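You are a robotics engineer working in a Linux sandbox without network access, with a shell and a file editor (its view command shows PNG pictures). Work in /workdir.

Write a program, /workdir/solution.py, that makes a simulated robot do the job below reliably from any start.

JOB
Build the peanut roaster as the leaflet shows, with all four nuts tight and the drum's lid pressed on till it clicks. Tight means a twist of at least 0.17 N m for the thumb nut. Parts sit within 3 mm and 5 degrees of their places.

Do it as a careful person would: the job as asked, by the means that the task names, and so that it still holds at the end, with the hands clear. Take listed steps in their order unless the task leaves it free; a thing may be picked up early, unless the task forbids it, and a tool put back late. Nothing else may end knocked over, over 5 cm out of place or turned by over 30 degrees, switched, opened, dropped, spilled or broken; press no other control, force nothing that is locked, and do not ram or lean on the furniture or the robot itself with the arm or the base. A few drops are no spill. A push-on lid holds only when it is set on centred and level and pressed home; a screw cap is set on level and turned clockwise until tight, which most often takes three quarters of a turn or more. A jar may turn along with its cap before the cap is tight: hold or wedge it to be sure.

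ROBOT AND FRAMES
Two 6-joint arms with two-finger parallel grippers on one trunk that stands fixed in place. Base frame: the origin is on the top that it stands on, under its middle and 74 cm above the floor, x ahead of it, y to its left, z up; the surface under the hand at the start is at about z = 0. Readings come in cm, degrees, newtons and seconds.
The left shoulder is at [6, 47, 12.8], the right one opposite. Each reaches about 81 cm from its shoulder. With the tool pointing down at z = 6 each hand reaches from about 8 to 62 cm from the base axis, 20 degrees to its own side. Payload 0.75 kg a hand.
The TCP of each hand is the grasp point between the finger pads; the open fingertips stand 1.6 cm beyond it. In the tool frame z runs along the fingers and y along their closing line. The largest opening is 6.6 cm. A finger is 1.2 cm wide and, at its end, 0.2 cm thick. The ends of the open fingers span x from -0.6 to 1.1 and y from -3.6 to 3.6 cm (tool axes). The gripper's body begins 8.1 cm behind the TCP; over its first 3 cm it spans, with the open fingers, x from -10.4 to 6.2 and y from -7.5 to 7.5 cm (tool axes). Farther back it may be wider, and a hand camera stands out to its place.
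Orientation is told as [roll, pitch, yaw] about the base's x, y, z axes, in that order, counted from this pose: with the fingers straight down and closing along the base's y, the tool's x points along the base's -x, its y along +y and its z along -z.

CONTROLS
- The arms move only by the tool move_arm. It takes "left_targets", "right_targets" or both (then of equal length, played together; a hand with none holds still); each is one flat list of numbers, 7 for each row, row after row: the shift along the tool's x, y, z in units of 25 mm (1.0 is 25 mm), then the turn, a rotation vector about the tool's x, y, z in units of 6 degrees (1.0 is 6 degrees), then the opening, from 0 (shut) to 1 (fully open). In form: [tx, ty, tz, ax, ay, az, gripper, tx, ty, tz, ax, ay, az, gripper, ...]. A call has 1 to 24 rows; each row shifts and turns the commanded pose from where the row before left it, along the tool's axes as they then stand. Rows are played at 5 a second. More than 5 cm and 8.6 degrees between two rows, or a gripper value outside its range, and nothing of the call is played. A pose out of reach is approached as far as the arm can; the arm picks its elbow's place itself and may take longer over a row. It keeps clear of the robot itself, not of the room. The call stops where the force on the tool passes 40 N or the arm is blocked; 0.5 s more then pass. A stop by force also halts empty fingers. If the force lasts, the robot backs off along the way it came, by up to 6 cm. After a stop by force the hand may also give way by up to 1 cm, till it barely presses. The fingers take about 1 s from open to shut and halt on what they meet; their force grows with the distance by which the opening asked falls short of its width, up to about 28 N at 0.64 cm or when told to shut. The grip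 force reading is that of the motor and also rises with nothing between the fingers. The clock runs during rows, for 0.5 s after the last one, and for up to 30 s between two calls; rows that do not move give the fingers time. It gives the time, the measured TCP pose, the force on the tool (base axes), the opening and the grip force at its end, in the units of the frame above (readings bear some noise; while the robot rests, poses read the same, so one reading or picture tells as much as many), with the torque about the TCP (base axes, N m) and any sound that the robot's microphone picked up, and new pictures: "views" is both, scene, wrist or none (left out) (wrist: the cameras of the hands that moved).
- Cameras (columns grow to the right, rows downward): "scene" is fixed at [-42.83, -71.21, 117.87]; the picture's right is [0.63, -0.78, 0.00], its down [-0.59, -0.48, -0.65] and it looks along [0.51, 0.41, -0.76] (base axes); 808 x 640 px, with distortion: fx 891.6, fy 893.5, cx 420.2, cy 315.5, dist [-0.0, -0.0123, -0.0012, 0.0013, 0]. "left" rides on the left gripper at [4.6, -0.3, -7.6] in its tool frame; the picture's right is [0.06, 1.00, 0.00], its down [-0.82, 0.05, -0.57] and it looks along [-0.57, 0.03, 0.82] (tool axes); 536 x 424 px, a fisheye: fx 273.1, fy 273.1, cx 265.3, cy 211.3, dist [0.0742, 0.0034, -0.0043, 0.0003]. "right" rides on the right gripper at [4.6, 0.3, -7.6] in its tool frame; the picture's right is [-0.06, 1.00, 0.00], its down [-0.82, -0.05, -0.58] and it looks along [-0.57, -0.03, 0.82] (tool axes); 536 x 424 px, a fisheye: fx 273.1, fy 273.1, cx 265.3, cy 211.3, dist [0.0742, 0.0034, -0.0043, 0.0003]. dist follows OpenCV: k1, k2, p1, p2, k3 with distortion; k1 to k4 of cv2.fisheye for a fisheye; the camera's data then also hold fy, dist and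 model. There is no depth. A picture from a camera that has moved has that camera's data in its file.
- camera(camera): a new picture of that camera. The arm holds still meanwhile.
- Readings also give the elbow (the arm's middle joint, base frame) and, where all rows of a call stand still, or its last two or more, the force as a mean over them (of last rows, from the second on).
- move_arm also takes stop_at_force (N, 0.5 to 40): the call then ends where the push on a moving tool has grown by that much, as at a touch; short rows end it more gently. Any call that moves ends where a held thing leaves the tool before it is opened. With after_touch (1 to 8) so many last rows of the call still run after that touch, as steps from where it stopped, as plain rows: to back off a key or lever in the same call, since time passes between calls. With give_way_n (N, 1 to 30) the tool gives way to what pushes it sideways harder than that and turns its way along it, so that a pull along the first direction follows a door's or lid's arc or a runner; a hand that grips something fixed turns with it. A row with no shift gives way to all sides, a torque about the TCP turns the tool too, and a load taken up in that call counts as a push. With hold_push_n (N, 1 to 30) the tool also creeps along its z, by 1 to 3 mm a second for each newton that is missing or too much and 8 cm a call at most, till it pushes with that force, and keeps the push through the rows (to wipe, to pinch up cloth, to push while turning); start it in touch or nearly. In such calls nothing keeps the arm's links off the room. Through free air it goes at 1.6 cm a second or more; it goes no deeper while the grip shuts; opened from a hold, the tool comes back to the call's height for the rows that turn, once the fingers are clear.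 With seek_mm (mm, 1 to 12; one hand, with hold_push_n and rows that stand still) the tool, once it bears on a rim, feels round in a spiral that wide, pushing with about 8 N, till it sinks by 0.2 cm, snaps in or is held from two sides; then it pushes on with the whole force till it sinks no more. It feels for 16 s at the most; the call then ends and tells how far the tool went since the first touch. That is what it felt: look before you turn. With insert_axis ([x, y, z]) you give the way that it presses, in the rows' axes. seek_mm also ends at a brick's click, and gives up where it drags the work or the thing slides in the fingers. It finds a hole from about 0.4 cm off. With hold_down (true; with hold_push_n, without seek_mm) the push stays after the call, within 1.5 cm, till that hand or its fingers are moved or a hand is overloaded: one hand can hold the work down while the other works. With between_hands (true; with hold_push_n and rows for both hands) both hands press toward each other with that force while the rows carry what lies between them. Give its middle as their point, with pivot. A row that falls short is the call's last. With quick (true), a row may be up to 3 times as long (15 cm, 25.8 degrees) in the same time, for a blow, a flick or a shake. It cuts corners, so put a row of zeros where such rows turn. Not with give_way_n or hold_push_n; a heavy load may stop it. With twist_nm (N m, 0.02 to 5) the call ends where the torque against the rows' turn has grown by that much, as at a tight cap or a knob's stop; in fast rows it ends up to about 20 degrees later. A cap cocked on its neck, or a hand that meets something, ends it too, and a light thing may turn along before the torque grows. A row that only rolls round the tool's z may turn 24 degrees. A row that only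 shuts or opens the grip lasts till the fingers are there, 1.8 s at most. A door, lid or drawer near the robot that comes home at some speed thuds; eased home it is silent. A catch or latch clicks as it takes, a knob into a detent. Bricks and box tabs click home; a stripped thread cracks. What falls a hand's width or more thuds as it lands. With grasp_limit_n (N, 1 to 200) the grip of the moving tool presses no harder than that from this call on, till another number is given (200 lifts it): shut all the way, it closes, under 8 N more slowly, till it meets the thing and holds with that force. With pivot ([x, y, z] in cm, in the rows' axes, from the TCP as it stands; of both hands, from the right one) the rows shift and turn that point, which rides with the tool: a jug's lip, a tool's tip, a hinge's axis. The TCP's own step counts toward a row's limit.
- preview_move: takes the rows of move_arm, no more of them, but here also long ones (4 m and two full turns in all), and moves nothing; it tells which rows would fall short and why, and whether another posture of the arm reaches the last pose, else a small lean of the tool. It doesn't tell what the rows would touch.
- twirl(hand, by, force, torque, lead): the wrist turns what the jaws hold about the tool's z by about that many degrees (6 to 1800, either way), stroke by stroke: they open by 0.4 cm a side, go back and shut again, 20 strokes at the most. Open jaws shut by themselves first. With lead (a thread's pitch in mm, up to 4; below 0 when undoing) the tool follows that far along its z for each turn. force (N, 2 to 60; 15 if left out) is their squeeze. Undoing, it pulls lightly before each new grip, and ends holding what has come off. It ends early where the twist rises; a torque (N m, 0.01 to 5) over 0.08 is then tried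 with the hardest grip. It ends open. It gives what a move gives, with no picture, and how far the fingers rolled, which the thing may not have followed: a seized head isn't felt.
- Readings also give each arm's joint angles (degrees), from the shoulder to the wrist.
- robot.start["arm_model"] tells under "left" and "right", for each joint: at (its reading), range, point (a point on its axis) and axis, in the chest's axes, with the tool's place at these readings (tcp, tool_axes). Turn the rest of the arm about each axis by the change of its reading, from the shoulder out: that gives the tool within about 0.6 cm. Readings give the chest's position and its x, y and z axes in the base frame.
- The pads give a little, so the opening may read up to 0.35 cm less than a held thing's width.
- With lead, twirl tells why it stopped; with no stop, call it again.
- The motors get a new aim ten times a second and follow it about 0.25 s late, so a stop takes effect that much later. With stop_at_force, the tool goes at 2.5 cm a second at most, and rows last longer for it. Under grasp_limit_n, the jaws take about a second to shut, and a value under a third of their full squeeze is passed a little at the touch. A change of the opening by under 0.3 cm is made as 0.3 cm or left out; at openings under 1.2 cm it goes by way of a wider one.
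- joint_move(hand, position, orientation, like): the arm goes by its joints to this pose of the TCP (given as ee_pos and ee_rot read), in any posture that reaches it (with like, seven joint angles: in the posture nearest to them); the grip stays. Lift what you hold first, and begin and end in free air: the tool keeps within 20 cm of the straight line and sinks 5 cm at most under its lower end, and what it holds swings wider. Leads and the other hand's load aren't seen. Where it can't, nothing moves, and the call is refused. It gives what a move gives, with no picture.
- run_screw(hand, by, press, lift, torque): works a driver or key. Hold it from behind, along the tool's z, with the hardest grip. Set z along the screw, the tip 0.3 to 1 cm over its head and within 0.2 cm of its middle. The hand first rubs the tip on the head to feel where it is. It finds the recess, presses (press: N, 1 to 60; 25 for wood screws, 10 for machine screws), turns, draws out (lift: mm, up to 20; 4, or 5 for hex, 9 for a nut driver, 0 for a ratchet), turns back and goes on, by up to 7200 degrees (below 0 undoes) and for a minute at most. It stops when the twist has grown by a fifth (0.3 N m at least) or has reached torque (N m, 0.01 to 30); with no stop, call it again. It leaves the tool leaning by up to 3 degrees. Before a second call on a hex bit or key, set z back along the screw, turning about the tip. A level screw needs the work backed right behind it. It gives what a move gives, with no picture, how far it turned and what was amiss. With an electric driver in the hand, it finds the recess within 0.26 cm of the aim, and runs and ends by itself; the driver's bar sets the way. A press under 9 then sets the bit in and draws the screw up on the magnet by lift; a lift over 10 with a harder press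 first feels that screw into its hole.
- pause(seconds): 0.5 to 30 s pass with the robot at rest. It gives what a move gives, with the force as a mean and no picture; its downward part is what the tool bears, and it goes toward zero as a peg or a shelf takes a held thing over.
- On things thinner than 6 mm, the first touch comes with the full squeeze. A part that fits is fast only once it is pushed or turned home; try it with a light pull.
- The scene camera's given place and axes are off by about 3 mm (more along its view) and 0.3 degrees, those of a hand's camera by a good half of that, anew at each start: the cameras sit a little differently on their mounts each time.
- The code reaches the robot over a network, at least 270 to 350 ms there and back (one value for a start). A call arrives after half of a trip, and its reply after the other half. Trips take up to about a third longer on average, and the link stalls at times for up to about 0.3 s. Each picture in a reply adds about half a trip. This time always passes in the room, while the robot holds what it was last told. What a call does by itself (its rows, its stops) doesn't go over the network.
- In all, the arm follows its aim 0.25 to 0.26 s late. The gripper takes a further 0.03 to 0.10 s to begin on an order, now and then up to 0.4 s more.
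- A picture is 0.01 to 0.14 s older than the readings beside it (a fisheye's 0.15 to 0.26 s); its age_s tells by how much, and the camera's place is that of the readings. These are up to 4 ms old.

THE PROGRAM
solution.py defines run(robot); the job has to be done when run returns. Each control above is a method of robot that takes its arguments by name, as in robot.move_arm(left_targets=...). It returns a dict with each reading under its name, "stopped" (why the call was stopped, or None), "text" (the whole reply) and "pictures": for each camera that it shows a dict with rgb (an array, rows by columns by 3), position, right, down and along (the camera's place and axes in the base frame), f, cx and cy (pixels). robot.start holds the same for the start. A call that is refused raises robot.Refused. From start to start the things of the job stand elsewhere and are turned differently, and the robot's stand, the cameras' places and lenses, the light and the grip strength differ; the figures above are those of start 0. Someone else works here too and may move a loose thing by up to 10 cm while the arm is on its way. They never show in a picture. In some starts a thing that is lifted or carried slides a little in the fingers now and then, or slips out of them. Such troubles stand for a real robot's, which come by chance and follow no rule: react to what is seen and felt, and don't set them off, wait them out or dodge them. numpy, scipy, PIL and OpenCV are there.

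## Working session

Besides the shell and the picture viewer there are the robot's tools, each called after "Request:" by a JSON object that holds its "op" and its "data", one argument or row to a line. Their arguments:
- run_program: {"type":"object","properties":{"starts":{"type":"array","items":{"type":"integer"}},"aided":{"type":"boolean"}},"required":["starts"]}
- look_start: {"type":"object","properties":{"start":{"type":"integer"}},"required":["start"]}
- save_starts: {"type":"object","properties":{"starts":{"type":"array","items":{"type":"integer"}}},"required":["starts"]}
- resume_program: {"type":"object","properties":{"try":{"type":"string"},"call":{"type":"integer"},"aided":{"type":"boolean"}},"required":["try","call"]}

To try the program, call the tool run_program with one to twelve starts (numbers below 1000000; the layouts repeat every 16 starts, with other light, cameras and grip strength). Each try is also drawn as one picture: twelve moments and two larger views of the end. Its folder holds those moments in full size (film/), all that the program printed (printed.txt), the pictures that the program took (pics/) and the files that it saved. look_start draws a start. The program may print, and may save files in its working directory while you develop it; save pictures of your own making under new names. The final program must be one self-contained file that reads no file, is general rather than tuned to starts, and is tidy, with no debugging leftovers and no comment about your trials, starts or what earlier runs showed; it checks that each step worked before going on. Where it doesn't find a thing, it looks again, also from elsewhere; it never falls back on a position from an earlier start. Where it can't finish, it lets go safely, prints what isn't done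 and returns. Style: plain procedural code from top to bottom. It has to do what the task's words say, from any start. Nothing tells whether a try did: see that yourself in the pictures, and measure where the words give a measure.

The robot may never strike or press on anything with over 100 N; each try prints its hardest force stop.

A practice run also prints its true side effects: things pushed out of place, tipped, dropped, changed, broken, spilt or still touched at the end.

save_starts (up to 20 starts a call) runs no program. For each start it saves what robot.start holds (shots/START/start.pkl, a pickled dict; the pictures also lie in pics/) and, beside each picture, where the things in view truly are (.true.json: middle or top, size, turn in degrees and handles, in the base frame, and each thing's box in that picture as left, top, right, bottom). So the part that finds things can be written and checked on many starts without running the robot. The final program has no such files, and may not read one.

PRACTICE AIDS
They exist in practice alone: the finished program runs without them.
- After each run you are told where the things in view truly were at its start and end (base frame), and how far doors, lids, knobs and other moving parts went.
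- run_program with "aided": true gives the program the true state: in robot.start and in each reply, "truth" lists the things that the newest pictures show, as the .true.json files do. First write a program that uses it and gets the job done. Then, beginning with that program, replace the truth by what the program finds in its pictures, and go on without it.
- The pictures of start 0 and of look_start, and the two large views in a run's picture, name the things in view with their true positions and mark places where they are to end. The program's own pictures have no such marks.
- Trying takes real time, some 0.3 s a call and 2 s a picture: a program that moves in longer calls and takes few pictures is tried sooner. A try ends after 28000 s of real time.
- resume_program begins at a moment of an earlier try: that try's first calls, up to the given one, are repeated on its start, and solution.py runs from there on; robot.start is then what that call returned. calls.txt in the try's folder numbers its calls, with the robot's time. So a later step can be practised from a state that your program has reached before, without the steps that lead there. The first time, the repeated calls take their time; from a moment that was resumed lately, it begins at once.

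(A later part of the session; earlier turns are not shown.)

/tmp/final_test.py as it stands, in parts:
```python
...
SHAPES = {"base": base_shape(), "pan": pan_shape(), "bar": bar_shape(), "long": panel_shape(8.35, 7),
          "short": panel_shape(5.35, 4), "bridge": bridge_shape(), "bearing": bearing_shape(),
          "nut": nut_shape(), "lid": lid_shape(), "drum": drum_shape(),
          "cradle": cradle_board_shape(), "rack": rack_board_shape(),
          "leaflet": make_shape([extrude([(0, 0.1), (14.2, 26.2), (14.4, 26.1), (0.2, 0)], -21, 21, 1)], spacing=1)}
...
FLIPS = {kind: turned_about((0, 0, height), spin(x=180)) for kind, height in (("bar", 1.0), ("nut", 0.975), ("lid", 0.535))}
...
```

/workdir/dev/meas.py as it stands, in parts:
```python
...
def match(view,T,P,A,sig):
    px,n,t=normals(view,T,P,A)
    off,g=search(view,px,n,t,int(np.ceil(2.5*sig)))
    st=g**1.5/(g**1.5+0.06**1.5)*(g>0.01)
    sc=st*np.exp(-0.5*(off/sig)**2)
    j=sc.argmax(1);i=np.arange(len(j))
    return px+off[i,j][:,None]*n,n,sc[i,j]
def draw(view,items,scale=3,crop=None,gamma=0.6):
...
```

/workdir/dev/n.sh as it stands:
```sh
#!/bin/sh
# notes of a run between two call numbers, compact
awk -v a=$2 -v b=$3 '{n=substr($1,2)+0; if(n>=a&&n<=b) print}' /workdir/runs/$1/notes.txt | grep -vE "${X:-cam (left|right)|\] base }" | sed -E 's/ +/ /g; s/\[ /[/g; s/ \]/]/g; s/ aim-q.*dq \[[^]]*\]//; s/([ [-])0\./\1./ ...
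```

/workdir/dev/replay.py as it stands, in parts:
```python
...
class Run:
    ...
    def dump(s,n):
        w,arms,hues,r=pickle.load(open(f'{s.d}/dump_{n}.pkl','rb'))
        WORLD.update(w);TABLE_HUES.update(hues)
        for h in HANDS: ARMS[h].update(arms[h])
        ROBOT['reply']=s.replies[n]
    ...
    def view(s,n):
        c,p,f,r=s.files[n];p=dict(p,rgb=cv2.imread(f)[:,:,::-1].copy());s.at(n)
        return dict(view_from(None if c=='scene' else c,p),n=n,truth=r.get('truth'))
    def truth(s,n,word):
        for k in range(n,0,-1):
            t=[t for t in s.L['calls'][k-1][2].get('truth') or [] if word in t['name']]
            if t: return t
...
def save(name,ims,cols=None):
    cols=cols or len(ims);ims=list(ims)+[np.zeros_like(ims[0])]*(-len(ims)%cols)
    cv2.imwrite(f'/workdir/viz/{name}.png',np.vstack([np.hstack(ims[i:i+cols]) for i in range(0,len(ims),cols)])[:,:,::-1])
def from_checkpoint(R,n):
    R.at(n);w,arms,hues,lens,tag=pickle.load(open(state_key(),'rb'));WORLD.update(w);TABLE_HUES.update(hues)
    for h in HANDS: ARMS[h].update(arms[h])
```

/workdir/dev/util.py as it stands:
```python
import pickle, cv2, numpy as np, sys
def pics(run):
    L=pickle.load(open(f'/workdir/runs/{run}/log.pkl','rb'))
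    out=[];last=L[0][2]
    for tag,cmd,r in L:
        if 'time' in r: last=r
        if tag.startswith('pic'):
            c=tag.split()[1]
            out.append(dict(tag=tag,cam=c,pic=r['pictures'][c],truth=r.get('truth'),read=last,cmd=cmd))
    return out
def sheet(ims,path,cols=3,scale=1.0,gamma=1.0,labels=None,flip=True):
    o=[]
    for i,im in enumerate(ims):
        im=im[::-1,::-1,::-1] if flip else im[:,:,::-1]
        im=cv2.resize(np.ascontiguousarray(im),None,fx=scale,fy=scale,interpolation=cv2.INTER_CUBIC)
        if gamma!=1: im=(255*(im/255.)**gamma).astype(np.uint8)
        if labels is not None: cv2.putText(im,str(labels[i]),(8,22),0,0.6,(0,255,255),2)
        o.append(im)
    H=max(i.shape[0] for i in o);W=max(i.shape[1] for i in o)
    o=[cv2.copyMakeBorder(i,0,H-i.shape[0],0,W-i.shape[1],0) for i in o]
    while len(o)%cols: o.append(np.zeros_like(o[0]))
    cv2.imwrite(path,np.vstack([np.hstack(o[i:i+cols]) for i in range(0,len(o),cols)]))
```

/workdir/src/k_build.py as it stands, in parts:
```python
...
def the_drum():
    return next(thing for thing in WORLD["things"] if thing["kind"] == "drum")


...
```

View /workdir/runs/029_start59/film.png

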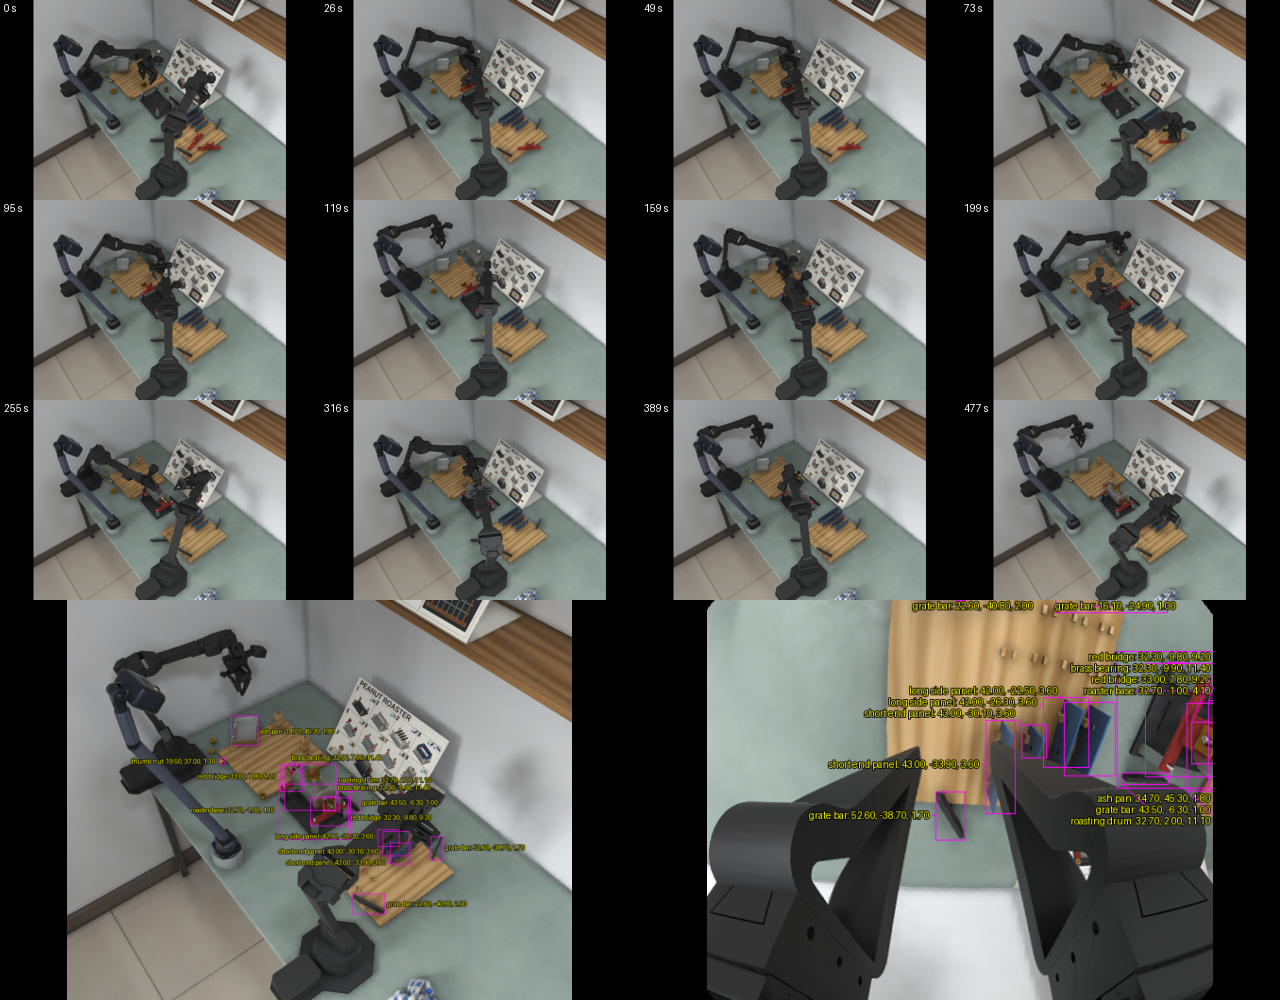

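```bash
cd /workdir && cat dev/load.py | head -60; ls runs/029_start59/*.pkl; cat > /tmp/b1.py <<'E'
exec(open('/workdir/dev/replay.py').read())
R=Run('029_start59')
print(sorted(R.files))
for n in (106,109,117,118,124,125,128,129,134,135,138,139):
    t=R.truth(n,'drum')[0];print(n,{k:t[k] for k in t if k not in('box','name')})
E
python /tmp/b1.py
```

```text
exec(open('/workdir/dev/off.py').read())
exec(open('/workdir/src/e_move.py').read());exec(open('/workdir/src/g_find.py').read())
def load_run(name):
    """-> log, list of (call number, camera, picture, reply before)"""
    d=f'/workdir/runs/{name}'
    L=pickle.load(open(d+'/log.pkl','rb'))
    files={c:sorted(glob.glob(f'{d}/pics/*_{c}.png'),key=lambda f:int(os.path.basename(f).split('_')[0])) for c in ('left','right','scene')}
    def rgb(n,c):
        f=files[c].pop(0)
        return cv2.imread(f)[:,:,::-1].copy()
    for c,p in L['start']['pictures'].items(): p['rgb']=rgb(0,c)
    out=[];last=L['start']
    for i,(nm,kw,r) in enumerate(L['calls']):
        if 'time' in r: last=r
        for c,p in (r.get('pictures') or {}).items():
            p['rgb']=rgb(i+1,c);out.append((i+1,c,p,last,r))
    return L,out
class Fake:
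    def __init__(s,start): s.start=start
def survey_views(name):
    L,P=load_run(name);connect(Fake(L['start']));V=[]
    for n,c,p,last,r in P:
        ROBOT['reply']=last;V.append(dict(view_from(None if c=='scene' else c,p),n=n,truth=r.get('truth')))
    return L,V
DEBUG=True
def truth_pose(t):
    return t
KINDS={'roaster base':'base','ash pan':'pan','grate bar':'bar','long side panel':'long','short end panel':'short','red bridge':'bridge','brass bearing':'bearing','roasting drum':'drum','thumb nut':'nut'}
def truth_pose(t):
    k=KINDS[t['name']];yaw=t['yaw']+(90 if k in('bridge','bearing') else 0)
    return k,pose(t['centre'])@spin(z=yaw)@shift(*-SHAPES[k]['middle'])
def calibrated(st):
    L,V=survey_views(f'007_start{st}');B,A,C=pickle.load(open(f'/tmp/cal/{st}.pkl','rb'))
    for h in HANDS: ARMS[h]['mount'],ARMS[h]['errors']=A[h]
    V[-1]['camera']=C
    for v in V: aim_view(v)
    return B,V
def ortho(V,z,x,y,k=8,frame=np.eye(4),best=None):
    Y,X=np.meshgrid(np.arange(y[1],y[0],-1/k),np.arange(x[1],x[0],-1/k));P=apply(frame,np.stack([X,Y,0*Y+z],-1));ims=[];ws=[]
    for v in V:
        if not v['hand']: continue
        px=pixels_of(v,P).astype(np.float32);m=np.zeros((424,536),np.uint8)
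        for s,f in v['robot']: m|=silhouette(v,s,f)
        m=cv2.dilate(m,np.ones((9,9),np.uint8))
        ok=in_picture(v,px,8)&(cv2.remap(m,px,None,cv2.INTER_NEAREST)==0)
        im=cv2.remap(v['lens']['rgb'],px,None,cv2.INTER_CUBIC).astype(np.float32)
        d=v['camera'][:3,3]-P;w=(d[...,2]/norm(d,axis=-1)**2)**6*ok
        ims.append(im);ws.append(w)
    ims=np.array(ims);ws=np.array(ws)
    return ((ims*ws[...,None]).sum(0)/(ws.sum(0)[...,None]+1e-30)).astype(np.uint8)
def grid(im,x,y,k,step=5):
    im=np.ascontiguousarray(im)
    for a in range(int(np.ceil(x[0]/step))*step,int(x[1]),step):
        r=int((x[1]-a)*k);cv2.line(im,(0,r),(8,r),(255,255,0));cv2.putText(im,str(a),(10,r+4),0,0.35,(255,255,0))
    for a in range(int(np.ceil(y[0]/step))*step,int(y[1]),step):
        c=int((y[1]-a)*k);cv2.line(im,(c,0),(c,8),(255,255,0));cv2.putText(im,str(a),(c-8,20),0,0.35,(255,255,0))
    return im
def crop_at(v,P,size,out=360,items=(),gamma=0.8):
    """virtual pinhole view centred on P, world up is up"""
    eye=v['camera'][:3,3];f=unit(P-eye);r=unit(np.cross(f,UP));d=np.cross(f,r);dist=norm(P-eye)
runs/029_start59/dump_118.pkl
runs/029_start59/dump_125.pkl
runs/029_start59/log.pkl
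[3, 6, 12, 13, 21, 22, 24, 25, 28, 29, 32, 35, 41, 42, 47, 48, 51, 52, 55, 56, 60, 63, 69, 70, 74, 75, 78, 79, 82, 85, 92, 93, 98, 99, 102, 103, 106, 109, 117, 118, 124, 125, 128, 129, 134, 135, 138, 139, 142, 145, 150, 151, 154, 157, 164, 165, 175, 176, 187, 188, 192, 195, 197, 198, 210, 211, 213, 216, 219, 221, 222, 233, 234, 236, 237]
106 {'centre': [58.2, 39.2, 4.2], 'size': [27.4, 8.6, 12.4], 'yaw': 87.0, 'tilt': 55, 'foot_top_z': [-2.9, 11.3]}
109 {'centre': [58.2, 39.2, 4.2], 'size': [27.4, 8.6, 12.4], 'yaw': 87.0, 'tilt': 55, 'foot_top_z': [-2.9, 11.3]}
117 {'centre': [31.2, -4.4, 13.9], 'size': [27.4, 8.6, 12.4], 'yaw': -93.0, 'tilt': 40, 'foot_top_z': [5.6, 22.3]}
118 {'centre': [31.2, -4.4, 13.9], 'size': [27.4, 8.6, 12.4], 'yaw': -93.0, 'tilt': 40, 'foot_top_z': [5.6, 22.3]}
124 {'centre': [34.8, 2.7, 14.1], 'size': [27.4, 8.6, 12.4], 'yaw': 91.0, 'tilt': 28, 'foot_top_z': [4.9, 23.2]}
125 {'centre': [34.8, 2.7, 14.1], 'size': [27.4, 8.6, 12.4], 'yaw': 91.0, 'tilt': 28, 'foot_top_z': [4.9, 23.2]}
128 {'centre': [32.6, 2.3, 14.4], 'size': [27.4, 8.6, 12.4], 'yaw': 90.0, 'tilt': 14, 'foot_top_z': [7.3, 21.4]}
129 {'centre': [32.6, 2.3, 14.4], 'size': [27.4, 8.6, 12.4], 'yaw': 90.0, 'tilt': 14, 'foot_top_z': [7.3, 21.4]}
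134 {'centre': [32.8, 2.3, 11.3], 'size': [27.4, 8.6, 12.4], 'yaw': 89.0, 'tilt': 15, 'foot_top_z': [4.0, 18.6]}
135 {'centre': [32.8, 2.3, 11.3], 'size': [27.4, 8.6, 12.4], 'yaw': 89.0, 'tilt': 15, 'foot_top_z': [4.0, 18.6]}
138 {'centre': [32.8, 2.3, 11.1], 'size': [27.4, 8.6, 12.4], 'yaw': 89.0, 'tilt': 9, 'foot_top_z': [4.3, 17.9]}
139 {'centre': [32.8, 2.3, 11.1], 'size': [27.4, 8.6, 12.4], 'yaw': 89.0, 'tilt': 9, 'foot_top_z': [4.3, 17.9]}
```

```bash
cd /workdir && sed -n 60,100p dev/load.py; cat dev/off.py | head -50; grep -n "drum" src/h_plan.py; sed -n 120,152p runs/029_start59/notes.txt | cut -c1-200 | head -0; dev/n.sh 029_start59 104 140 | cut -c1-200
```

```text
    eye=v['camera'][:3,3];f=unit(P-eye);r=unit(np.cross(f,UP));d=np.cross(f,r);dist=norm(P-eye)
    a=(np.arange(out)-out/2+.5)*size/out;U,W=np.meshgrid(a,a)
    px=pixels_of(v,P+U[...,None]*r+W[...,None]*d).astype(np.float32)
    im=cv2.remap((255*(v['lens']['rgb']/255.)**gamma).astype(np.uint8),px,None,cv2.INTER_CUBIC)
    for s,T,col in items:
        X=apply(T,s['points'][visible_edges(v,s,T)])-eye
        for p in np.c_[X@r,X@d]/(X@f)[:,None]*dist*out/size+out/2-.5: cv2.circle(im,(int(p[0]*16),int(p[1]*16)),12,col,-1,cv2.LINE_AA,4)
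    return im
def seeing(V,P,n=4):
    c=[v for v in V if v['hand'] and in_picture(v,pixels_of(v,P[None]),30)[0] and unhidden(v,P[None],[])[0]]
    return sorted(c,key=lambda v:norm(v['camera'][:3,3]-P))[:n]
COL={'rack':(0,255,0),'cradle':(0,255,0),'leaflet':(0,255,0),'base':(0,255,0),'long':(255,255,0),'short':(0,255,255),'bar':(255,0,255),'drum':(255,0,0)}
def show(V,W,P,size,n=3,out=360):
    P=np.array(P,float);it=[(SHAPES[t['kind']],t['pose'],COL.get(t['kind'],(255,255,255))) for t in W if norm(t['pose'][:3,3]-P)<size]
    return [crop_at(v,P,size,out,it) for v in seeing(V,P,n)]
def world(st): return pickle.load(open(f'/tmp/cal/w{st}.pkl','rb'))
def live(name):
    """views of a live run, with the calibration from its cache"""
    import hashlib
    L,P=load_run(name);connect(Fake(L['start']));s=L['start']
    key=hashlib.md5(repr([list(s["pictures"][c]["position"]) for c in ("scene","left","right")]+[s["pictures"]["scene"]["f"]]).encode()).hexdigest()[:10]
    w,arms,hues=pickle.load(open('/workdir/cache/%s.pkl'%key,'rb'));WORLD.update(w);TABLE_HUES.update(hues)
    for h in HANDS: ARMS[h].update(arms[h])
    V={}
    for n,c,p,last,r in P:
        ROBOT['reply']=last;V[n]=dict(view_from(None if c=='scene' else c,p),n=n,truth=r.get('truth'))
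    return L,V
def tipcrop(V,n,hand,size=7,out=420,items=()):
    v=V[n];T=true_tool(ARMS[hand]['errors'],hand,v['postures'][hand][0]);im=crop_at(v,apply(T,[0.2,0,1]),size,out,items)
    cv2.putText(im,str(n),(5,20),0,0.6,(255,255,0),2);return im
import sys,pickle,time,glob,os
sys.path.insert(0,'/workdir/dev')
from util import sheet
for f in ('a_geom','b_models','c_kin','d_see'): exec(open(f'/workdir/src/{f}.py').read())
np.set_printoptions(suppress=True,linewidth=200,precision=2)
def precise(r,h):
    T=read_tool(r,h);q0=joints_for(h,T);s=[1]*6 if h=='right' else [-1,1,1,-1,1,-1]
    qr=np.delete(r[h+'_joint angles'],2)*s
    def res(q):
        F=joint_frames(h,q);d=pose_step(inv(T)@F[-1])
        return np.r_[d[:3]/0.01,d[3:]/0.1,(F[2][:3,3]-r[h+'_elbow'])/0.03,(q-qr)/0.12]
    return least_squares(res,q0).x
def draw(view,items,scale=2,crop=None,gamma=0.65,blockers=()):
    im=(255*(view['lens']['rgb']/255.)**gamma).astype(np.uint8)
    im=cv2.resize(im,None,fx=scale,fy=scale,interpolation=cv2.INTER_CUBIC)
    allp=[]
    for shape,T,col in items:
        idx=visible_edges(view,shape,T,blockers)
        px=pixels_of(view,apply(T,shape['points'][idx]));allp.append(px)
        for p in (px+0.5)*scale-0.5: cv2.circle(im,(int(round(p[0]*16)),int(round(p[1]*16))),10,col,-1,cv2.LINE_AA,4)
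    if crop=='auto':
        a=np.vstack(allp);lo=np.maximum(a.min(0)-12,0);hi=a.max(0)+12;crop=(lo[0],lo[1],hi[0],hi[1])
    if crop is not None: im=im[int(crop[1]*scale):int(crop[3]*scale),int(crop[0]*scale):int(crop[2]*scale)]
    return im
def topview(p,z=0,x=(-10,85),y=(-85,80),k=4,C=None):
    C=camera_pose(p) if C is None else C
    Y,Xg=np.meshgrid(np.arange(y[1],y[0],-1/k),np.arange(x[1],x[0],-1/k))
    px=project(dict(p,model=p.get('model','pinhole')),apply(inv(C),np.stack([Xg,Y,0*Y+z],-1))).astype(np.float32)
    return cv2.remap(p['rgb'],px,None,cv2.INTER_LINEAR)
116:ENTRY = {"pan": 0.3, "bar": 0.6, "long": 5.2, "short": 5.2, "bridge": 2.0, "nut": 0.6, "bearing": 2.25, "drum": 1.6, "lid": 0.75}
159:        "drum": [grasp for way in around for grasp in pinches([(0, 0, 5.15)], way, 4.06, (0.7, 0.3), abs(way[1]), range(-90, 91, 10))]}
411:    planners = [plan_stopover] if kind in STOPOVERS else [] if kind == "drum" else [plan_handover]
497:            + [("bearing", shift(x, 0, 9.97) @ spin(z=90)) for x in ends] + [("drum", shift(z=11.3)), ("lid", shift(z=16.45))])
501:    """The poses in which a part of this kind may be set into the seat; the drum may be rolled upright afterwards."""
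502:    if kind == "drum":
[104 188s] CHECKPOINT ('done', 'bearing')
[104 188s] PICK drum left [58.38 36. 4.35] 7.58 final w 4.06
[106 191s] look drum merit .93 .59 moved [.1 -.16 . 1.28 -.27 .27]
[109 196s] look drum merit .84 .55 moved [.01 .12 .01 -.68 .05 -.17]
[109 196s] reach drum [-.04 -.03 -.12 -.13 .29 .27] [1.1 -.7 2.2]
[110 199s] shut drum 3.94 33.10
[116 218s] q [-60.51 29.24 57.82 -12.26 85.9 120.36]
[118 218s] held drum .41 3311 grip change [-.2 -.04 -.05 -.44 -19.4 -1.06] [.41 .35 .5]
[118 218s] off [.41 -1.64 2.67 -5.47 28.17 174.84]
[118 218s] TROUBLE the drum has slid in the fingers
[123 240s] q [-78.28 37.75 53.52 52.75 90.24 -84.7]
[125 240s] held drum .33 3500 grip change [.53 -.03 .19 -.85 -29.17 -.47] [.36 .31 .38]
[125 240s] off [-.31 1.97 2.54 -1.71 7.02 2.23]
[125 240s] TROUBLE the drum has slid in the fingers
[127 247s] q [-74.74 33.58 52.38 37.41 89.05 -80.61]
[129 247s] held drum .41 3621 grip change [-.44 .15 -.04 .54 .78 -.7] [.34 .34 .46]
[129 247s] off [-.05 .08 3.18 -.91 -1.22 .89]
[130 253s] near [-.09 .06 2.3 .11 .03 .11] [.05 -.08 -.19 .54 -.15 .2]
[131 255s] slide None 1.15 -> [-.08 .05 1.28 -.23 1.09 -.01] F [-1.2 4.5 -3.9] 
[132 256s] slide None .63 -> [-.09 .09 .93 -.18 1.48 -.08] F [-.5 2.4 -2.9] 
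[133 258s] home [-.06 .18 .1 .49 -.09 -.11] [3. -9.2 -1.2] 
[135 258s] held drum .40 3131 grip change [.05 .1 .05 .03 .28 .2] []
[135 258s] off [-.17 .11 .06 .19 -.06 -.47]
[139 263s] RESULT drum .54 2477 [-.05 .02 .06 -.3 -.43 .85]
[139 263s] DRUM 8.39 [9, -6.4]
```

```bash
cd /workdir && cat > /tmp/b1.py <<'E'
exec(open('/workdir/dev/replay.py').read())
R=Run('029_start59')
R.dump(118)
d=the_drum();P=d['pose']@FLIPS['drum']
ims=[]
for n in (117,118):
    v=R.view(n);ims.append(draw(v,[(SHAPES['drum'],P,(255,0,0))],scale=1.5))
from_checkpoint(R,152);d=the_drum();P=d['pose']@FLIPS['drum']
for n in (138,139):
    v=R.view(n);ims.append(draw(v,[(SHAPES['drum'],P,(255,0,0))],scale=1.5))
save('pv',ims,2)
E
python /tmp/b1.py
```

```text
Traceback (most recent call last):
  File "/tmp/b1.py", line 7, in <module>
    v=R.view(n);ims.append(draw(v,[(SHAPES['drum'],P,(255,0,0))],scale=1.5))
                           ^^^^
NameError: name 'draw' is not defined
```

View /workdir/viz/pv.png

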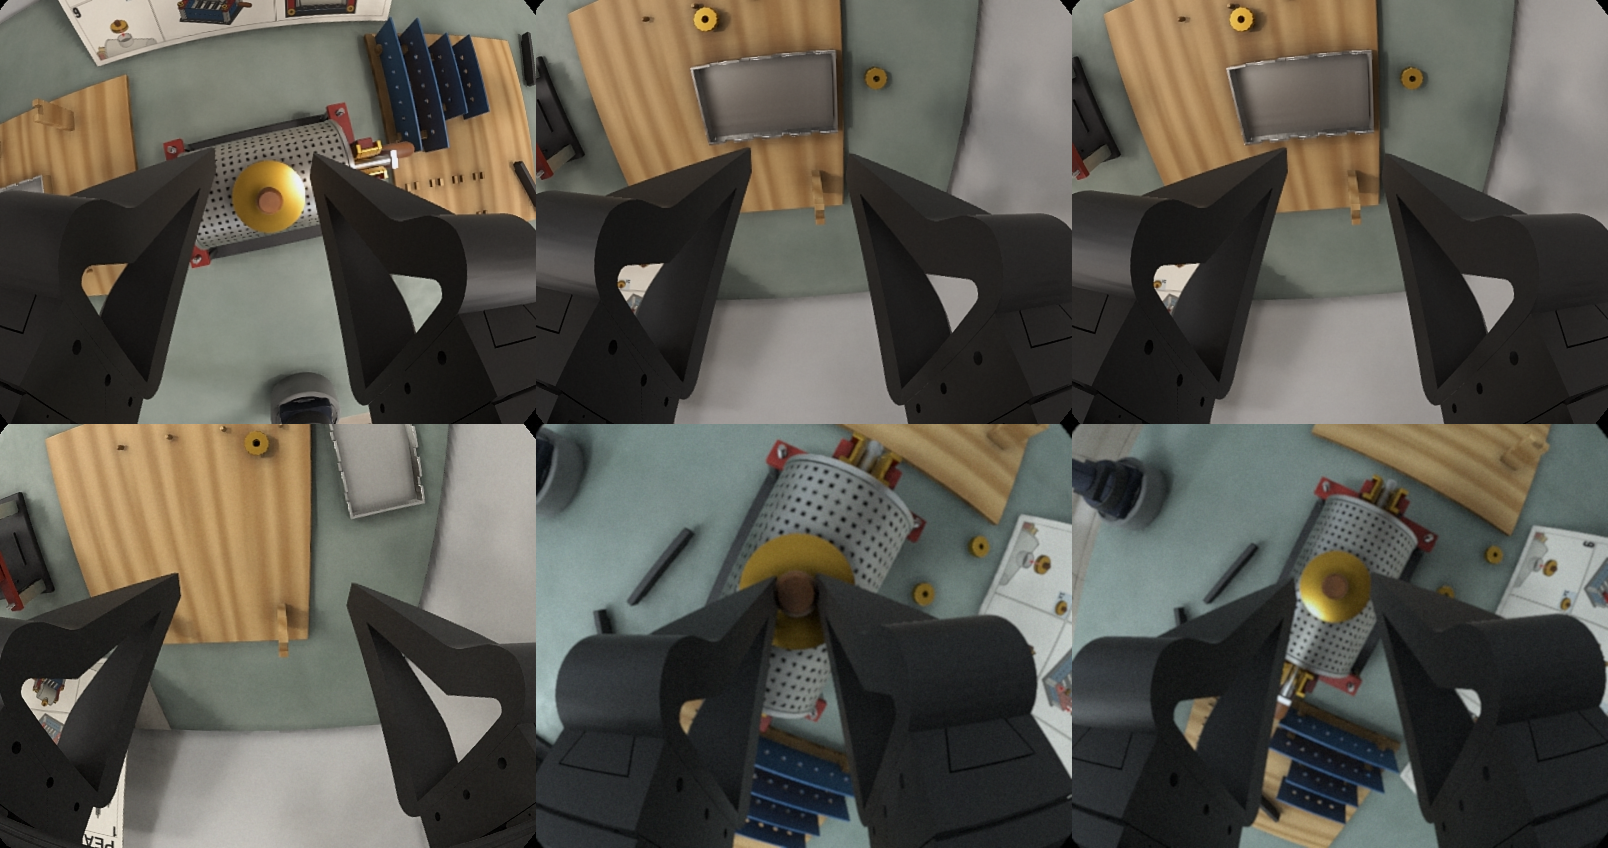

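```bash
cd /workdir && cat >> dev/replay.py <<'E'
_o=open('/workdir/dev/off.py').read();exec(_o[_o.index('def draw'):_o.index('def topview')])
E
python /tmp/b1.py
```

```text
(no output)
```

View /workdir/viz/pv.png

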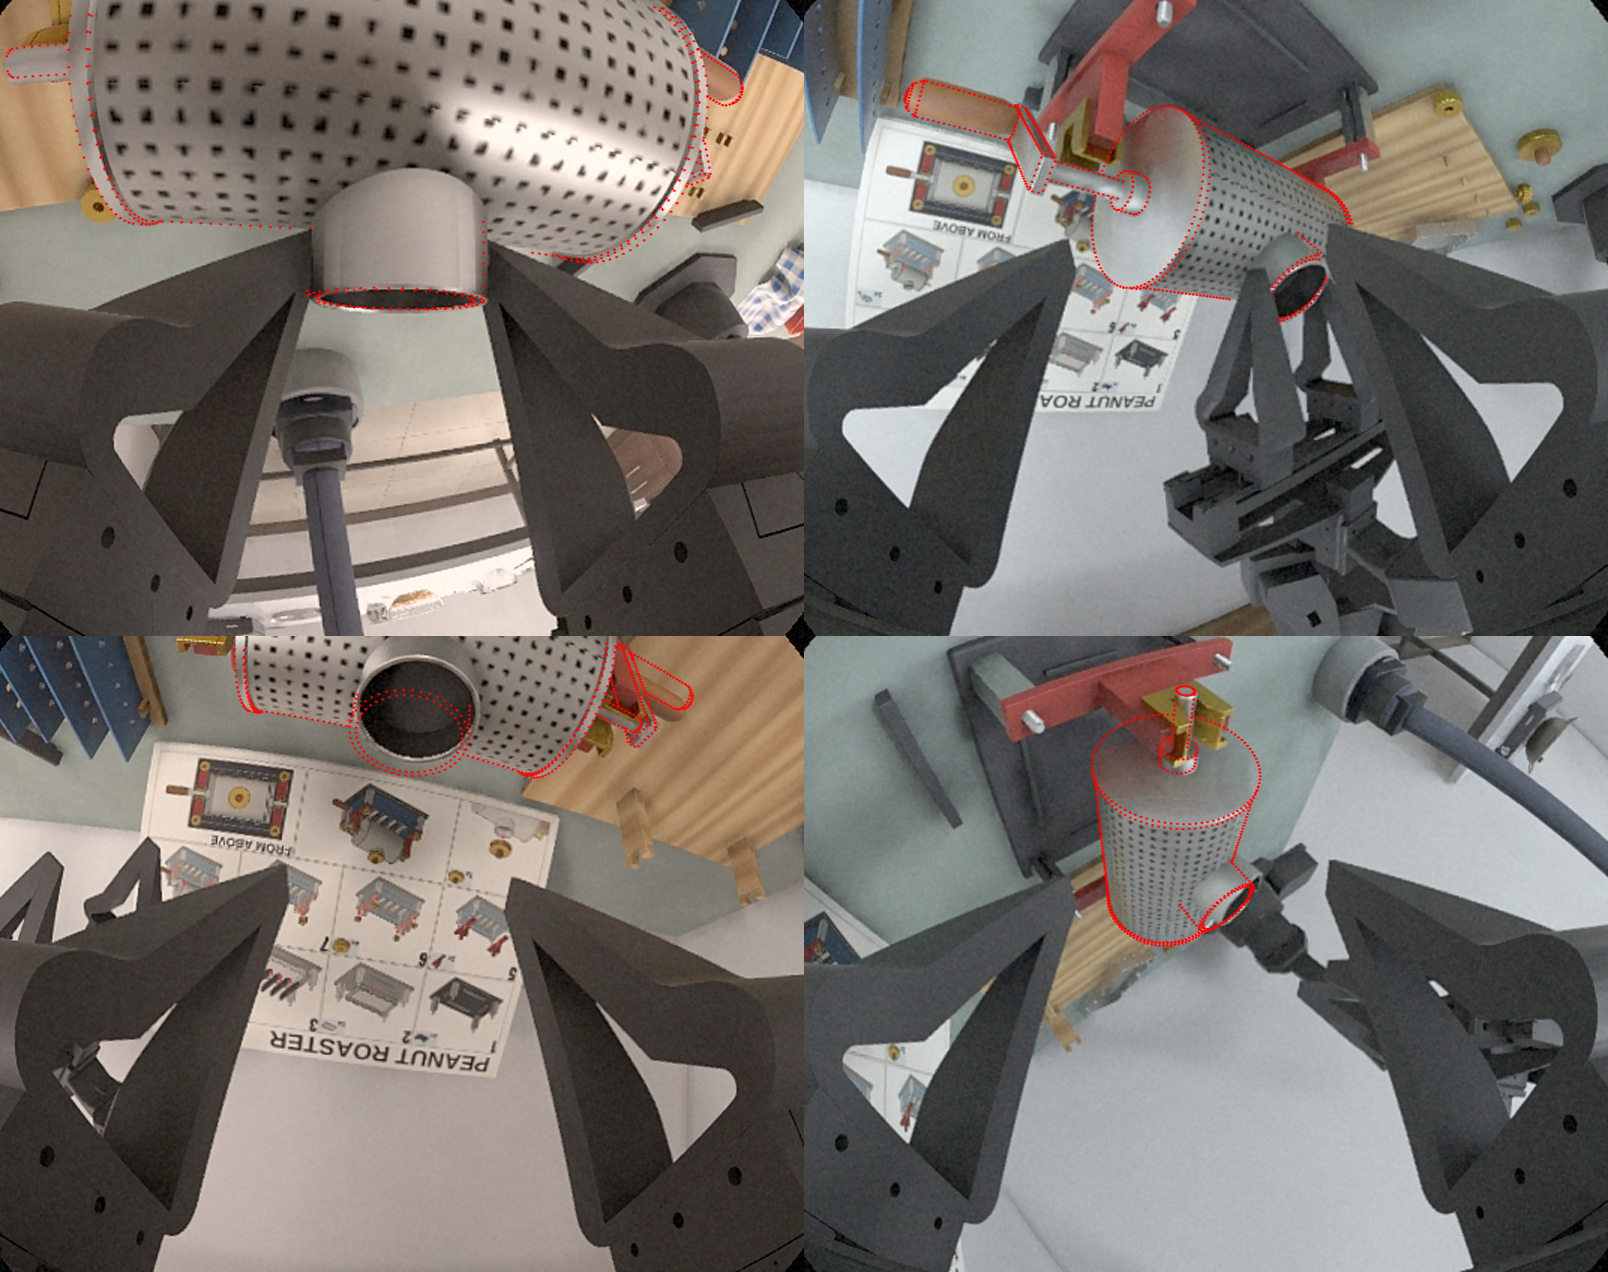

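```bash
cd /workdir && cat > /tmp/b2.py <<'E'
import re,glob,sys
for f in sorted(glob.glob('/workdir/runs/%s_*/notes.txt'%sys.argv[1])):
    L=open(f).read().split('\n');print(f.split('/')[3])
    cams=[];last=None;out=''
    for l in L:
        m=re.match(r'\[(\d+) \d+s\]\s+(\w+) (.*)',l)
        if not m: continue
        n,k,r=m.groups()
        if k=='base': cams=[]
        if k=='cam': cams.append(r.split()[0][0]+r.split()[2])
        if k=='before': out='  [%s] before %s %s'%(n,r,'/'.join(cams));cnt=0
        if k=='roll': last=r;cnt+=1
        if k=='LID':
            r2=re.sub(r'\[[^\]]*\] ','',r,1)
            print(out,'| steps',cnt if out else '',re.sub(r'\s+',' ',last) if out else '','|| [%s] LID'%n,r2,'/'.join(cams));out=''
E
python /tmp/b2.py 029 | cut -c1-220
```

```text
029_start48
  [184] before -0.09 -0.17 [0, -0.1] l1085/r673 | steps 8 -1 0.03 1.29 [1, -0.0] [-3.1 -4.8 -0.4] || [197] LID 0.43 0.02 0.01 0.01 -0.23 [0, -0.0] l1079/r706
  [207] before 0.20 -0.48 [1, 0.2] l514/r1191 | steps 8 -1 0.02 1.76 [3, 0.1] [-2.4 -5.3 0.2] || [220] LID 0.36 0.02 -2.81 -0.02 -1.31 [3, 0.1] l514/r1085
  [231] before 0.10 -6.77 [4, 0.2] l514/r1188 | steps 11 1 -0.01 1.52 [5, -0.0] [1.7 4.7 3.7] || [247] LID 0.41 0.12 7.11 0.12 6.19 [8, 0.1] l513/r764
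 | steps   || [250] LID 0.44 0.12 7.11 0.14 6.76 [8, 0.1] l515/r768
029_start49
  [142] before 0.16 0.19 [0, 0.3] l1196/r2275 | steps 6 1 0.02 1.21 [0, 0.1] [ 2.6 -7.5 1.4] || [153] LID 0.47 0.13 -0.18 0.06 -0.17 [0, 0.1] l1187/r2249
  [162] before 0.20 -0.29 [0, 0.3] l1337/r2260 | steps 9 -1 0.03 2.13 [2, 0.1] [-2.7 7. -0.3] || [176] LID 0.46 0.12 -2.01 0.07 -1.52 [2, 0.1] l1301/r2261
  [187] before 0.10 -1.61 [2, 0.2] l1372/r2262 | steps 5 -1 0.03 1.30 [0, 0.1] [-1.4 7.1 -0.1] || [197] LID 0.43 0.28 -0.58 0.21 -1.03 [0, 0.3] l1052/r2264
 | steps   || [200] LID 0.43 0.28 -0.41 0.21 -0.76 [0, 0.3] l1045/r2257
029_start52
  [157] before 0.07 -0.28 [0, 0.01] l707/r2161 | steps 8 -1 -0.01 1.98 [2, -0.08] [-3.8 7.5 -0.9] || [170] LID 0.50 -0.06 -0.42 -0.11 -0.50 [0, -0.09] l625/r2152
 | steps   || [184] LID 0.54 -0.12 9.07 -0.13 9.72 [9, -0.09] l956/r831
  [202] before -0.15 -32.30 [14, -0.08] l545/r846 | steps 6 1 0.03 1.70 [48, 0.12] [1.2 7.1 2.1] || [214] LID 0.39 0.01 -38.40 0.05 -38.30 [15, 0.11] l545/r1502
 | steps   || [217] LID 0.21 0.09 -44.05 0.07 -44.30 [15, 0.11] l545/r1548
029_start53
  [275] before -0.06 0.09 [1, -0.09] l688/r1121 | steps 7 -1 0.00 1.96 [0, -0.09] [-3.8 4.7 -2.2] || [287] LID 0.45 -0.03 0.31 -0.01 -0.05 [0, -0.09] l789/r1122
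  [296] before -0.13 -1.12 [2, -0.09] l599/r1127 | steps 9 -1 -0.04 2.33 [4, 0.01] [-3.6 5.4 -0.4] || [310] LID 0.49 -0.05 -3.79 -0.10 -2.26 [4, 0.01] l1395/r1129
  [320] before -0.06 -2.55 [3, -0.09] l1484/r366 | steps 11 -1 -0.04 1.43 [5, -0.01] [-4.1 6.3 0.2] || [336] LID 0.50 0.04 -10.90 0.02 -9.90 [11, -0.0] l1496/r362
 | steps   || [339] LID 0.49 0.03 -10.96 0.01 -10.23 [11, -0.0] l1521/r379
029_start59
  [176] before -0.18 -2.13 [2, -6.4] l739/r1014 | steps 7 -1 -0.01 1.49 [1, -6.2] [-3.6 6.8 -5.1] || [188] LID 0.48 -0.10 -1.21 -0.11 -1.49 [1, -6.2] l574/r997
  [198] before -0.08 -0.85 [1, -6.2] l839/r1246 | steps 8 -1 -0.04 2.14 [2, -6.09] [-2.2 -4.2 0.1] || [211] LID 0.45 -0.01 -15.42 -0.02 -13.17 [15, -6.1] l839/r1307
  [222] before 0.00 -14.22 [15, -6.1] l839/r1411 | steps 7 1 0.04 1.27 [0, -5.99] [1.5 6.9 0.9] || [234] LID 0.49 0.05 0.40 0.08 -1.12 [0, -6.1] l840/r687
 | steps   || [237] LID 0.49 0.06 0.37 0.09 -0.73 [0, -6.1] l839/r724
029_start60
  [150] before -0.25 1.13 [1, -0.3] l856/r1919 | steps 6 -1 0.01 1.99 [1, -0.1] [-5.3 9.1 -2.2] || [161] LID 0.52 -0.16 3.18 -0.22 2.80 [3, -0.2] l680/r1923
  [172] before -0.24 2.48 [2, -0.2] l1042/r1916 | steps 5 -1 -0.05 1.94 [1, -0.0] [-5.9 10.8 0.4] || [182] LID 0.51 -0.09 2.74 -0.16 2.43 [2, -0.1] l1427/r1919
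  [191] before -0.18 2.35 [3, -0.1] l1063/r1925 | steps 5 -1 -0.02 2.24 [1, -0.1] [-6. 9.2 0.2] || [201] LID 0.52 -0.06 -1.06 -0.13 -2.21 [1, -0.1] l1416/r1919
  [211] before -0.10 -1.92 [2, -0.1] l997/r604 | steps 5 -1 -0.07 1.66 [1, -0.1] [-3.3 9.2 -1. ] || [221] LID 0.50 -0.04 -0.29 -0.09 -1.19 [1, -0.1] l803/r610
 | steps   || [224] LID 0.51 -0.03 -0.40 -0.08 -0.90 [1, -0.1] l776/r610
029_start61
  [162] before 0.10 -0.40 [0, 0.1] l2111/r739 | steps 7 -1 -0.03 2.12 [1, 0.0] [-2.8 -4.9 -3.2] || [174] LID 0.46 -0.06 -1.30 -0.07 -1.16 [1, 0.0] l2106/r581
  [193] before 0.06 -13.50 [14, 0.0] l738/r923 | steps 10 1 -0.05 1.65 [2, 0.0] [ 0. 0.8 10. ] || [208] LID 0.44 -0.17 5.49 -0.14 5.01 [6, -0.1] l737/r470
  [220] before -0.11 4.58 [4, -0.1] l729/r958 | steps 7 -1 -0.03 2.08 [2, 0.0] [-3.2 -4.6 0.4] || [232] LID 0.19 0.08 -38.35 0.04 -37.42 [1, 0.0] l727/r1268
029_start62
  [148] before 0.03 1.01 [1, 0.03] l852/r995 | steps 9 -1 0.00 1.79 [2, -0.07] [-3.4 4.6 -3.3] || [162] LID 0.45 -0.01 -2.51 -0.00 -3.26 [2, -0.07] l787/r991
  [171] before -0.13 -2.09 [2, -0.07] l1024/r989 | steps 8 -1 0.01 1.98 [1, 0.12] [-3.9 5.8 0.5] || [184] LID 0.46 0.12 -1.81 0.02 -1.83 [1, 0.12] l1357/r987
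  [192] before -0.02 -1.14 [1, 0.14] l1057/r995 | steps 8 -1 0.03 2.01 [1, 0.14] [-3.8 5.3 0.1] || [205] LID 0.47 0.17 -2.12 0.04 -1.56 [2, 0.14] l1333/r982
 | steps   || [208] LID 0.47 0.17 -1.99 0.05 -1.73 [2, 0.14] l1326/r949/tmp/b2.py:14: DeprecationWarning: 'count' is passed as positional argument
  r2=re.sub(r'\[[^\]]*\] ','',r,1)
```

```bash
cd /workdir && grep -n "PICK lid" runs/029_start53/notes.txt; dev/n.sh 029_start53 135 275 | grep -v "slide \[" | cut -c1-150 | head -90
```

```text
147:[135 232s] PICK lid left [19.37  7.57  0.  ] 0.84 final w 1.40
267:[251 428s] PICK lid left [14.5  5.5  0. ] 0.67 final w 1.40
[135 232s] CHECKPOINT ('done', 'drum')
[135 232s] PICK lid left [19.37 7.57 .] .84 final w 1.40
[137 236s] look lid merit .75 .49 moved [.02 .01 -.05 -.26 .39 -.02]
[140 241s] look lid merit .70 .47 moved [.02 . .04 1.06 -1.08 -.23]
[140 241s] reach lid [-.18 .19 -.01 1.06 -.05 -.74] [.9 -1.5 1.5]
[141 243s] shut lid 1.40 33.00
[144 250s] q [-57.69 20.51 63.76 -3.55 84.56 2.51]
[146 250s] held lid .53 874 grip change [-.12 -.05 .14 .75 .84 -.12] []
[146 250s] off [-.05 -.16 2.46 .06 .27 -.]
[147 254s] near [.04 .11 1.49 .03 -.42 -.26] [.03 .45 .35 .05 -.27 -.2]
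[148 257s] slide None .30 -> [.06 .06 .79 .78 .25 -.34] F [-2.6 2.6 4.5] 
[153 265s] slide None -.03 -> [-.41 -.31 .58 1.16 .57 -1.02] F [-3.3 1.3 7.8] 
[155 268s] slide None -.15 -> [-.65 -.11 .51 2.38 .6 -.22] F [-2.7 -4. 15.2] 
[163 282s] slide None -.08 -> [-.57 -.09 .55 2.2 .7 -.56] F [-4.5 -.8 10.3] 
[164 284s] TROUBLE the lid did not go in
[166 287s] q [-58.13 19.6 65.01 -2.61 83.49 2.61]
[168 287s] held lid .57 859 grip change [.05 .03 -.09 -.26 -.33 .03] []
[168 287s] off [-.22 -.09 2.59 .86 -2.03 .02]
[169 291s] near [-.04 .15 1.37 -.11 -.13 .13] [.07 .76 -.08 -.09 -.3 .11]
[170 293s] slide None .30 -> [.03 .01 .72 .34 .41 .12] F [-2.2 4.2 4.1] 
[175 302s] slide None -.14 -> [-.72 -.39 .49 .69 1.52 -.44] F [-2.8 -.7 6.1] 
[184 318s] slide None -.14 -> [-.75 -.28 .49 2.13 1.07 -.35] F [-3.6 -2.5 9.2] 
[185 320s] TROUBLE the lid did not go in
[187 323s] q [-58.41 20.08 64.16 -2.32 83.93 2.2]
[189 323s] held lid .59 868 grip change [-.04 -.02 .05 -.29 1.47 .06] []
[189 323s] off [-.08 -.26 2.58 1.59 .39 .]
[190 327s] near [-.08 -.11 1.36 -.22 .06 -.19] [.23 .6 .22 -.04 -.37 .28]
[191 329s] slide None .30 -> [.05 -.22 .75 .38 .6 -.27] F [-2.7 4.5 3.9] 
[195 336s] slide None -.18 -> [.57 .4 .39 1.69 .6 .67] F [1.4 -.1 8.8] 
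[197 339s] press .50 [.64 .31 .23 -.69 -.63 .69] [5.4 -3.2 5.9] [13, -.1]
[198 340s] press .90 [.44 .21 .27 -1.03 -1.49 .81] [5.7 -4.3 7.8] [9, -.1]
[199 342s] press 1.30 [.41 .18 .25 -1.27 -1.72 1.18] [.6 4.1 14.7] [9, -.1]
[200 343s] press 1.70 [.42 .15 .25 -1.34 -1.79 1.28] [2.3 4.5 21.3] [9, -.0]
[201 345s] press 2.10 [.49 .01 .25 -1.71 -2.01 1.53] [1.6 6.8 19.] [9, .1]
[202 346s] press 2.50 [.6 -.15 .24 -2.08 -2.36 1.69] [1.5 6.8 28.5] [9, .3]
[203 347s] press 2.90 [.62 -.19 .24 -2.74 -2.98 1.72] [1.1 5.1 32.] [9, .3]
[204 348s] press 3.30 [.64 -.19 .24 -3.18 -3.39 1.66] [3.2 4. 35.4] [9, .3]
[206 352s] TROUBLE the lid did not go in
[208 355s] q [-58.01 18.98 66.44 -2.86 81.39 2.66]
[210 355s] held lid .54 853 grip change [-. -. -.04 .12 -4.24 -.03] []
[210 355s] off [.13 -.16 2.55 -2.55 -4.01 .09]
[211 358s] q [-57.47 22.29 60.31 -4.18 88.2 3.03]
[213 358s] held lid .51 872 grip change [-.07 -.04 .16 .5 -1.93 -.06] []
[213 358s] off [.04 -.16 2.68 -2.31 -.74 .01]
[214 362s] near [-.03 .09 .99 .41 .22 .21] [.03 .09 .98 .11 -.79 .15]
[215 364s] slide None .30 -> [.03 .02 .77 .34 .15 .19] F [-1.8 3.2 4.6] 
[224 379s] slide None -.07 -> [-.35 .04 .57 2.3 .02 -.39] F [-.9 -4.4 14.2] 
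[228 386s] slide None -.06 -> [-.36 -.22 .54 .98 .71 .54] F [-3.6 3.3 8.2] 
[230 389s] slide None -.11 -> [-.44 -.22 .53 1.49 .36 -.5] F [-2.7 -.6 7.6] 
[231 391s] TROUBLE the lid did not go in
[233 393s] q [-58.25 24.3 57.06 -2.46 91.65 2.86]
[235 393s] held lid .56 868 grip change [-.02 .06 -.14 .35 -.5 -.06] []
[235 393s] off [-.07 -.24 2.7 .89 -1.81 .04]
[236 398s] near [-.07 -.12 1.48 -.59 -.08 .14] [.16 .23 .77 .21 -.19 .36]
[237 400s] slide None .30 -> [-.22 -.15 .67 .32 .86 .07] F [-2.9 4.6 5.4] 
[244 412s] TROUBLE the lid did not go in
[248 421s] held lid .60 778 grip change [.01 .02 -.12 -.34 .36 .03] []
[251 428s] PICK lid left [14.5 5.5 .] .67 final w 1.40
[253 430s] look lid merit .71 .57 moved [.11 -.27 .01 .9 -.99 .24]
[256 434s] look lid merit .64 .47 moved [-.01 -.03 .04 .14 .53 .41]
[256 434s] reach lid [-.04 -.02 -.18 -.33 -.73 .83] [.2 -.5 .8]
[257 437s] shut lid 1.43 32.90
[261 450s] q [-58.07 20.3 63.94 -3.34 84.42 2.91]
[263 450s] held lid .51 880 grip change [-. -.06 .12 1.04 -.13 -.19] []
[263 450s] off [-.15 -.08 2.36 -1. 1.23 -.]
[264 454s] near [.15 .22 1.15 .04 -.03 .3] [.17 .44 .11 .08 -.28 .19]
[265 456s] slide None .30 -> [-.06 -.04 .55 .57 .24 .1] F [-4.6 6.6 2.] 
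[268 462s] press .50 [.2 .15 -.07 -.37 -.35 .46] [3.2 -4.3 4.1] [0, -.19]
[269 464s] press .90 [.26 .08 -.09 -1.13 -.64 .67] [-1.5 5.7 8.6] [0, -.09]
[270 465s] press 1.30 [.33 .01 -.11 -1.4 -.78 .75] [1.1 .8 14.7] [1, -.09]
[271 466s] press 1.70 [.37 -.03 -.12 -1.89 -1.14 .72] [1.6 2. 17.3] [1, -.09]
[272 467s] press 2.10 [.08 .02 -.25 -2.22 -1.42 .78] [1. 2.8 19.1] heard: snap [1, -.09]
[275 469s] before -.06 .09 [1, -.09]
```

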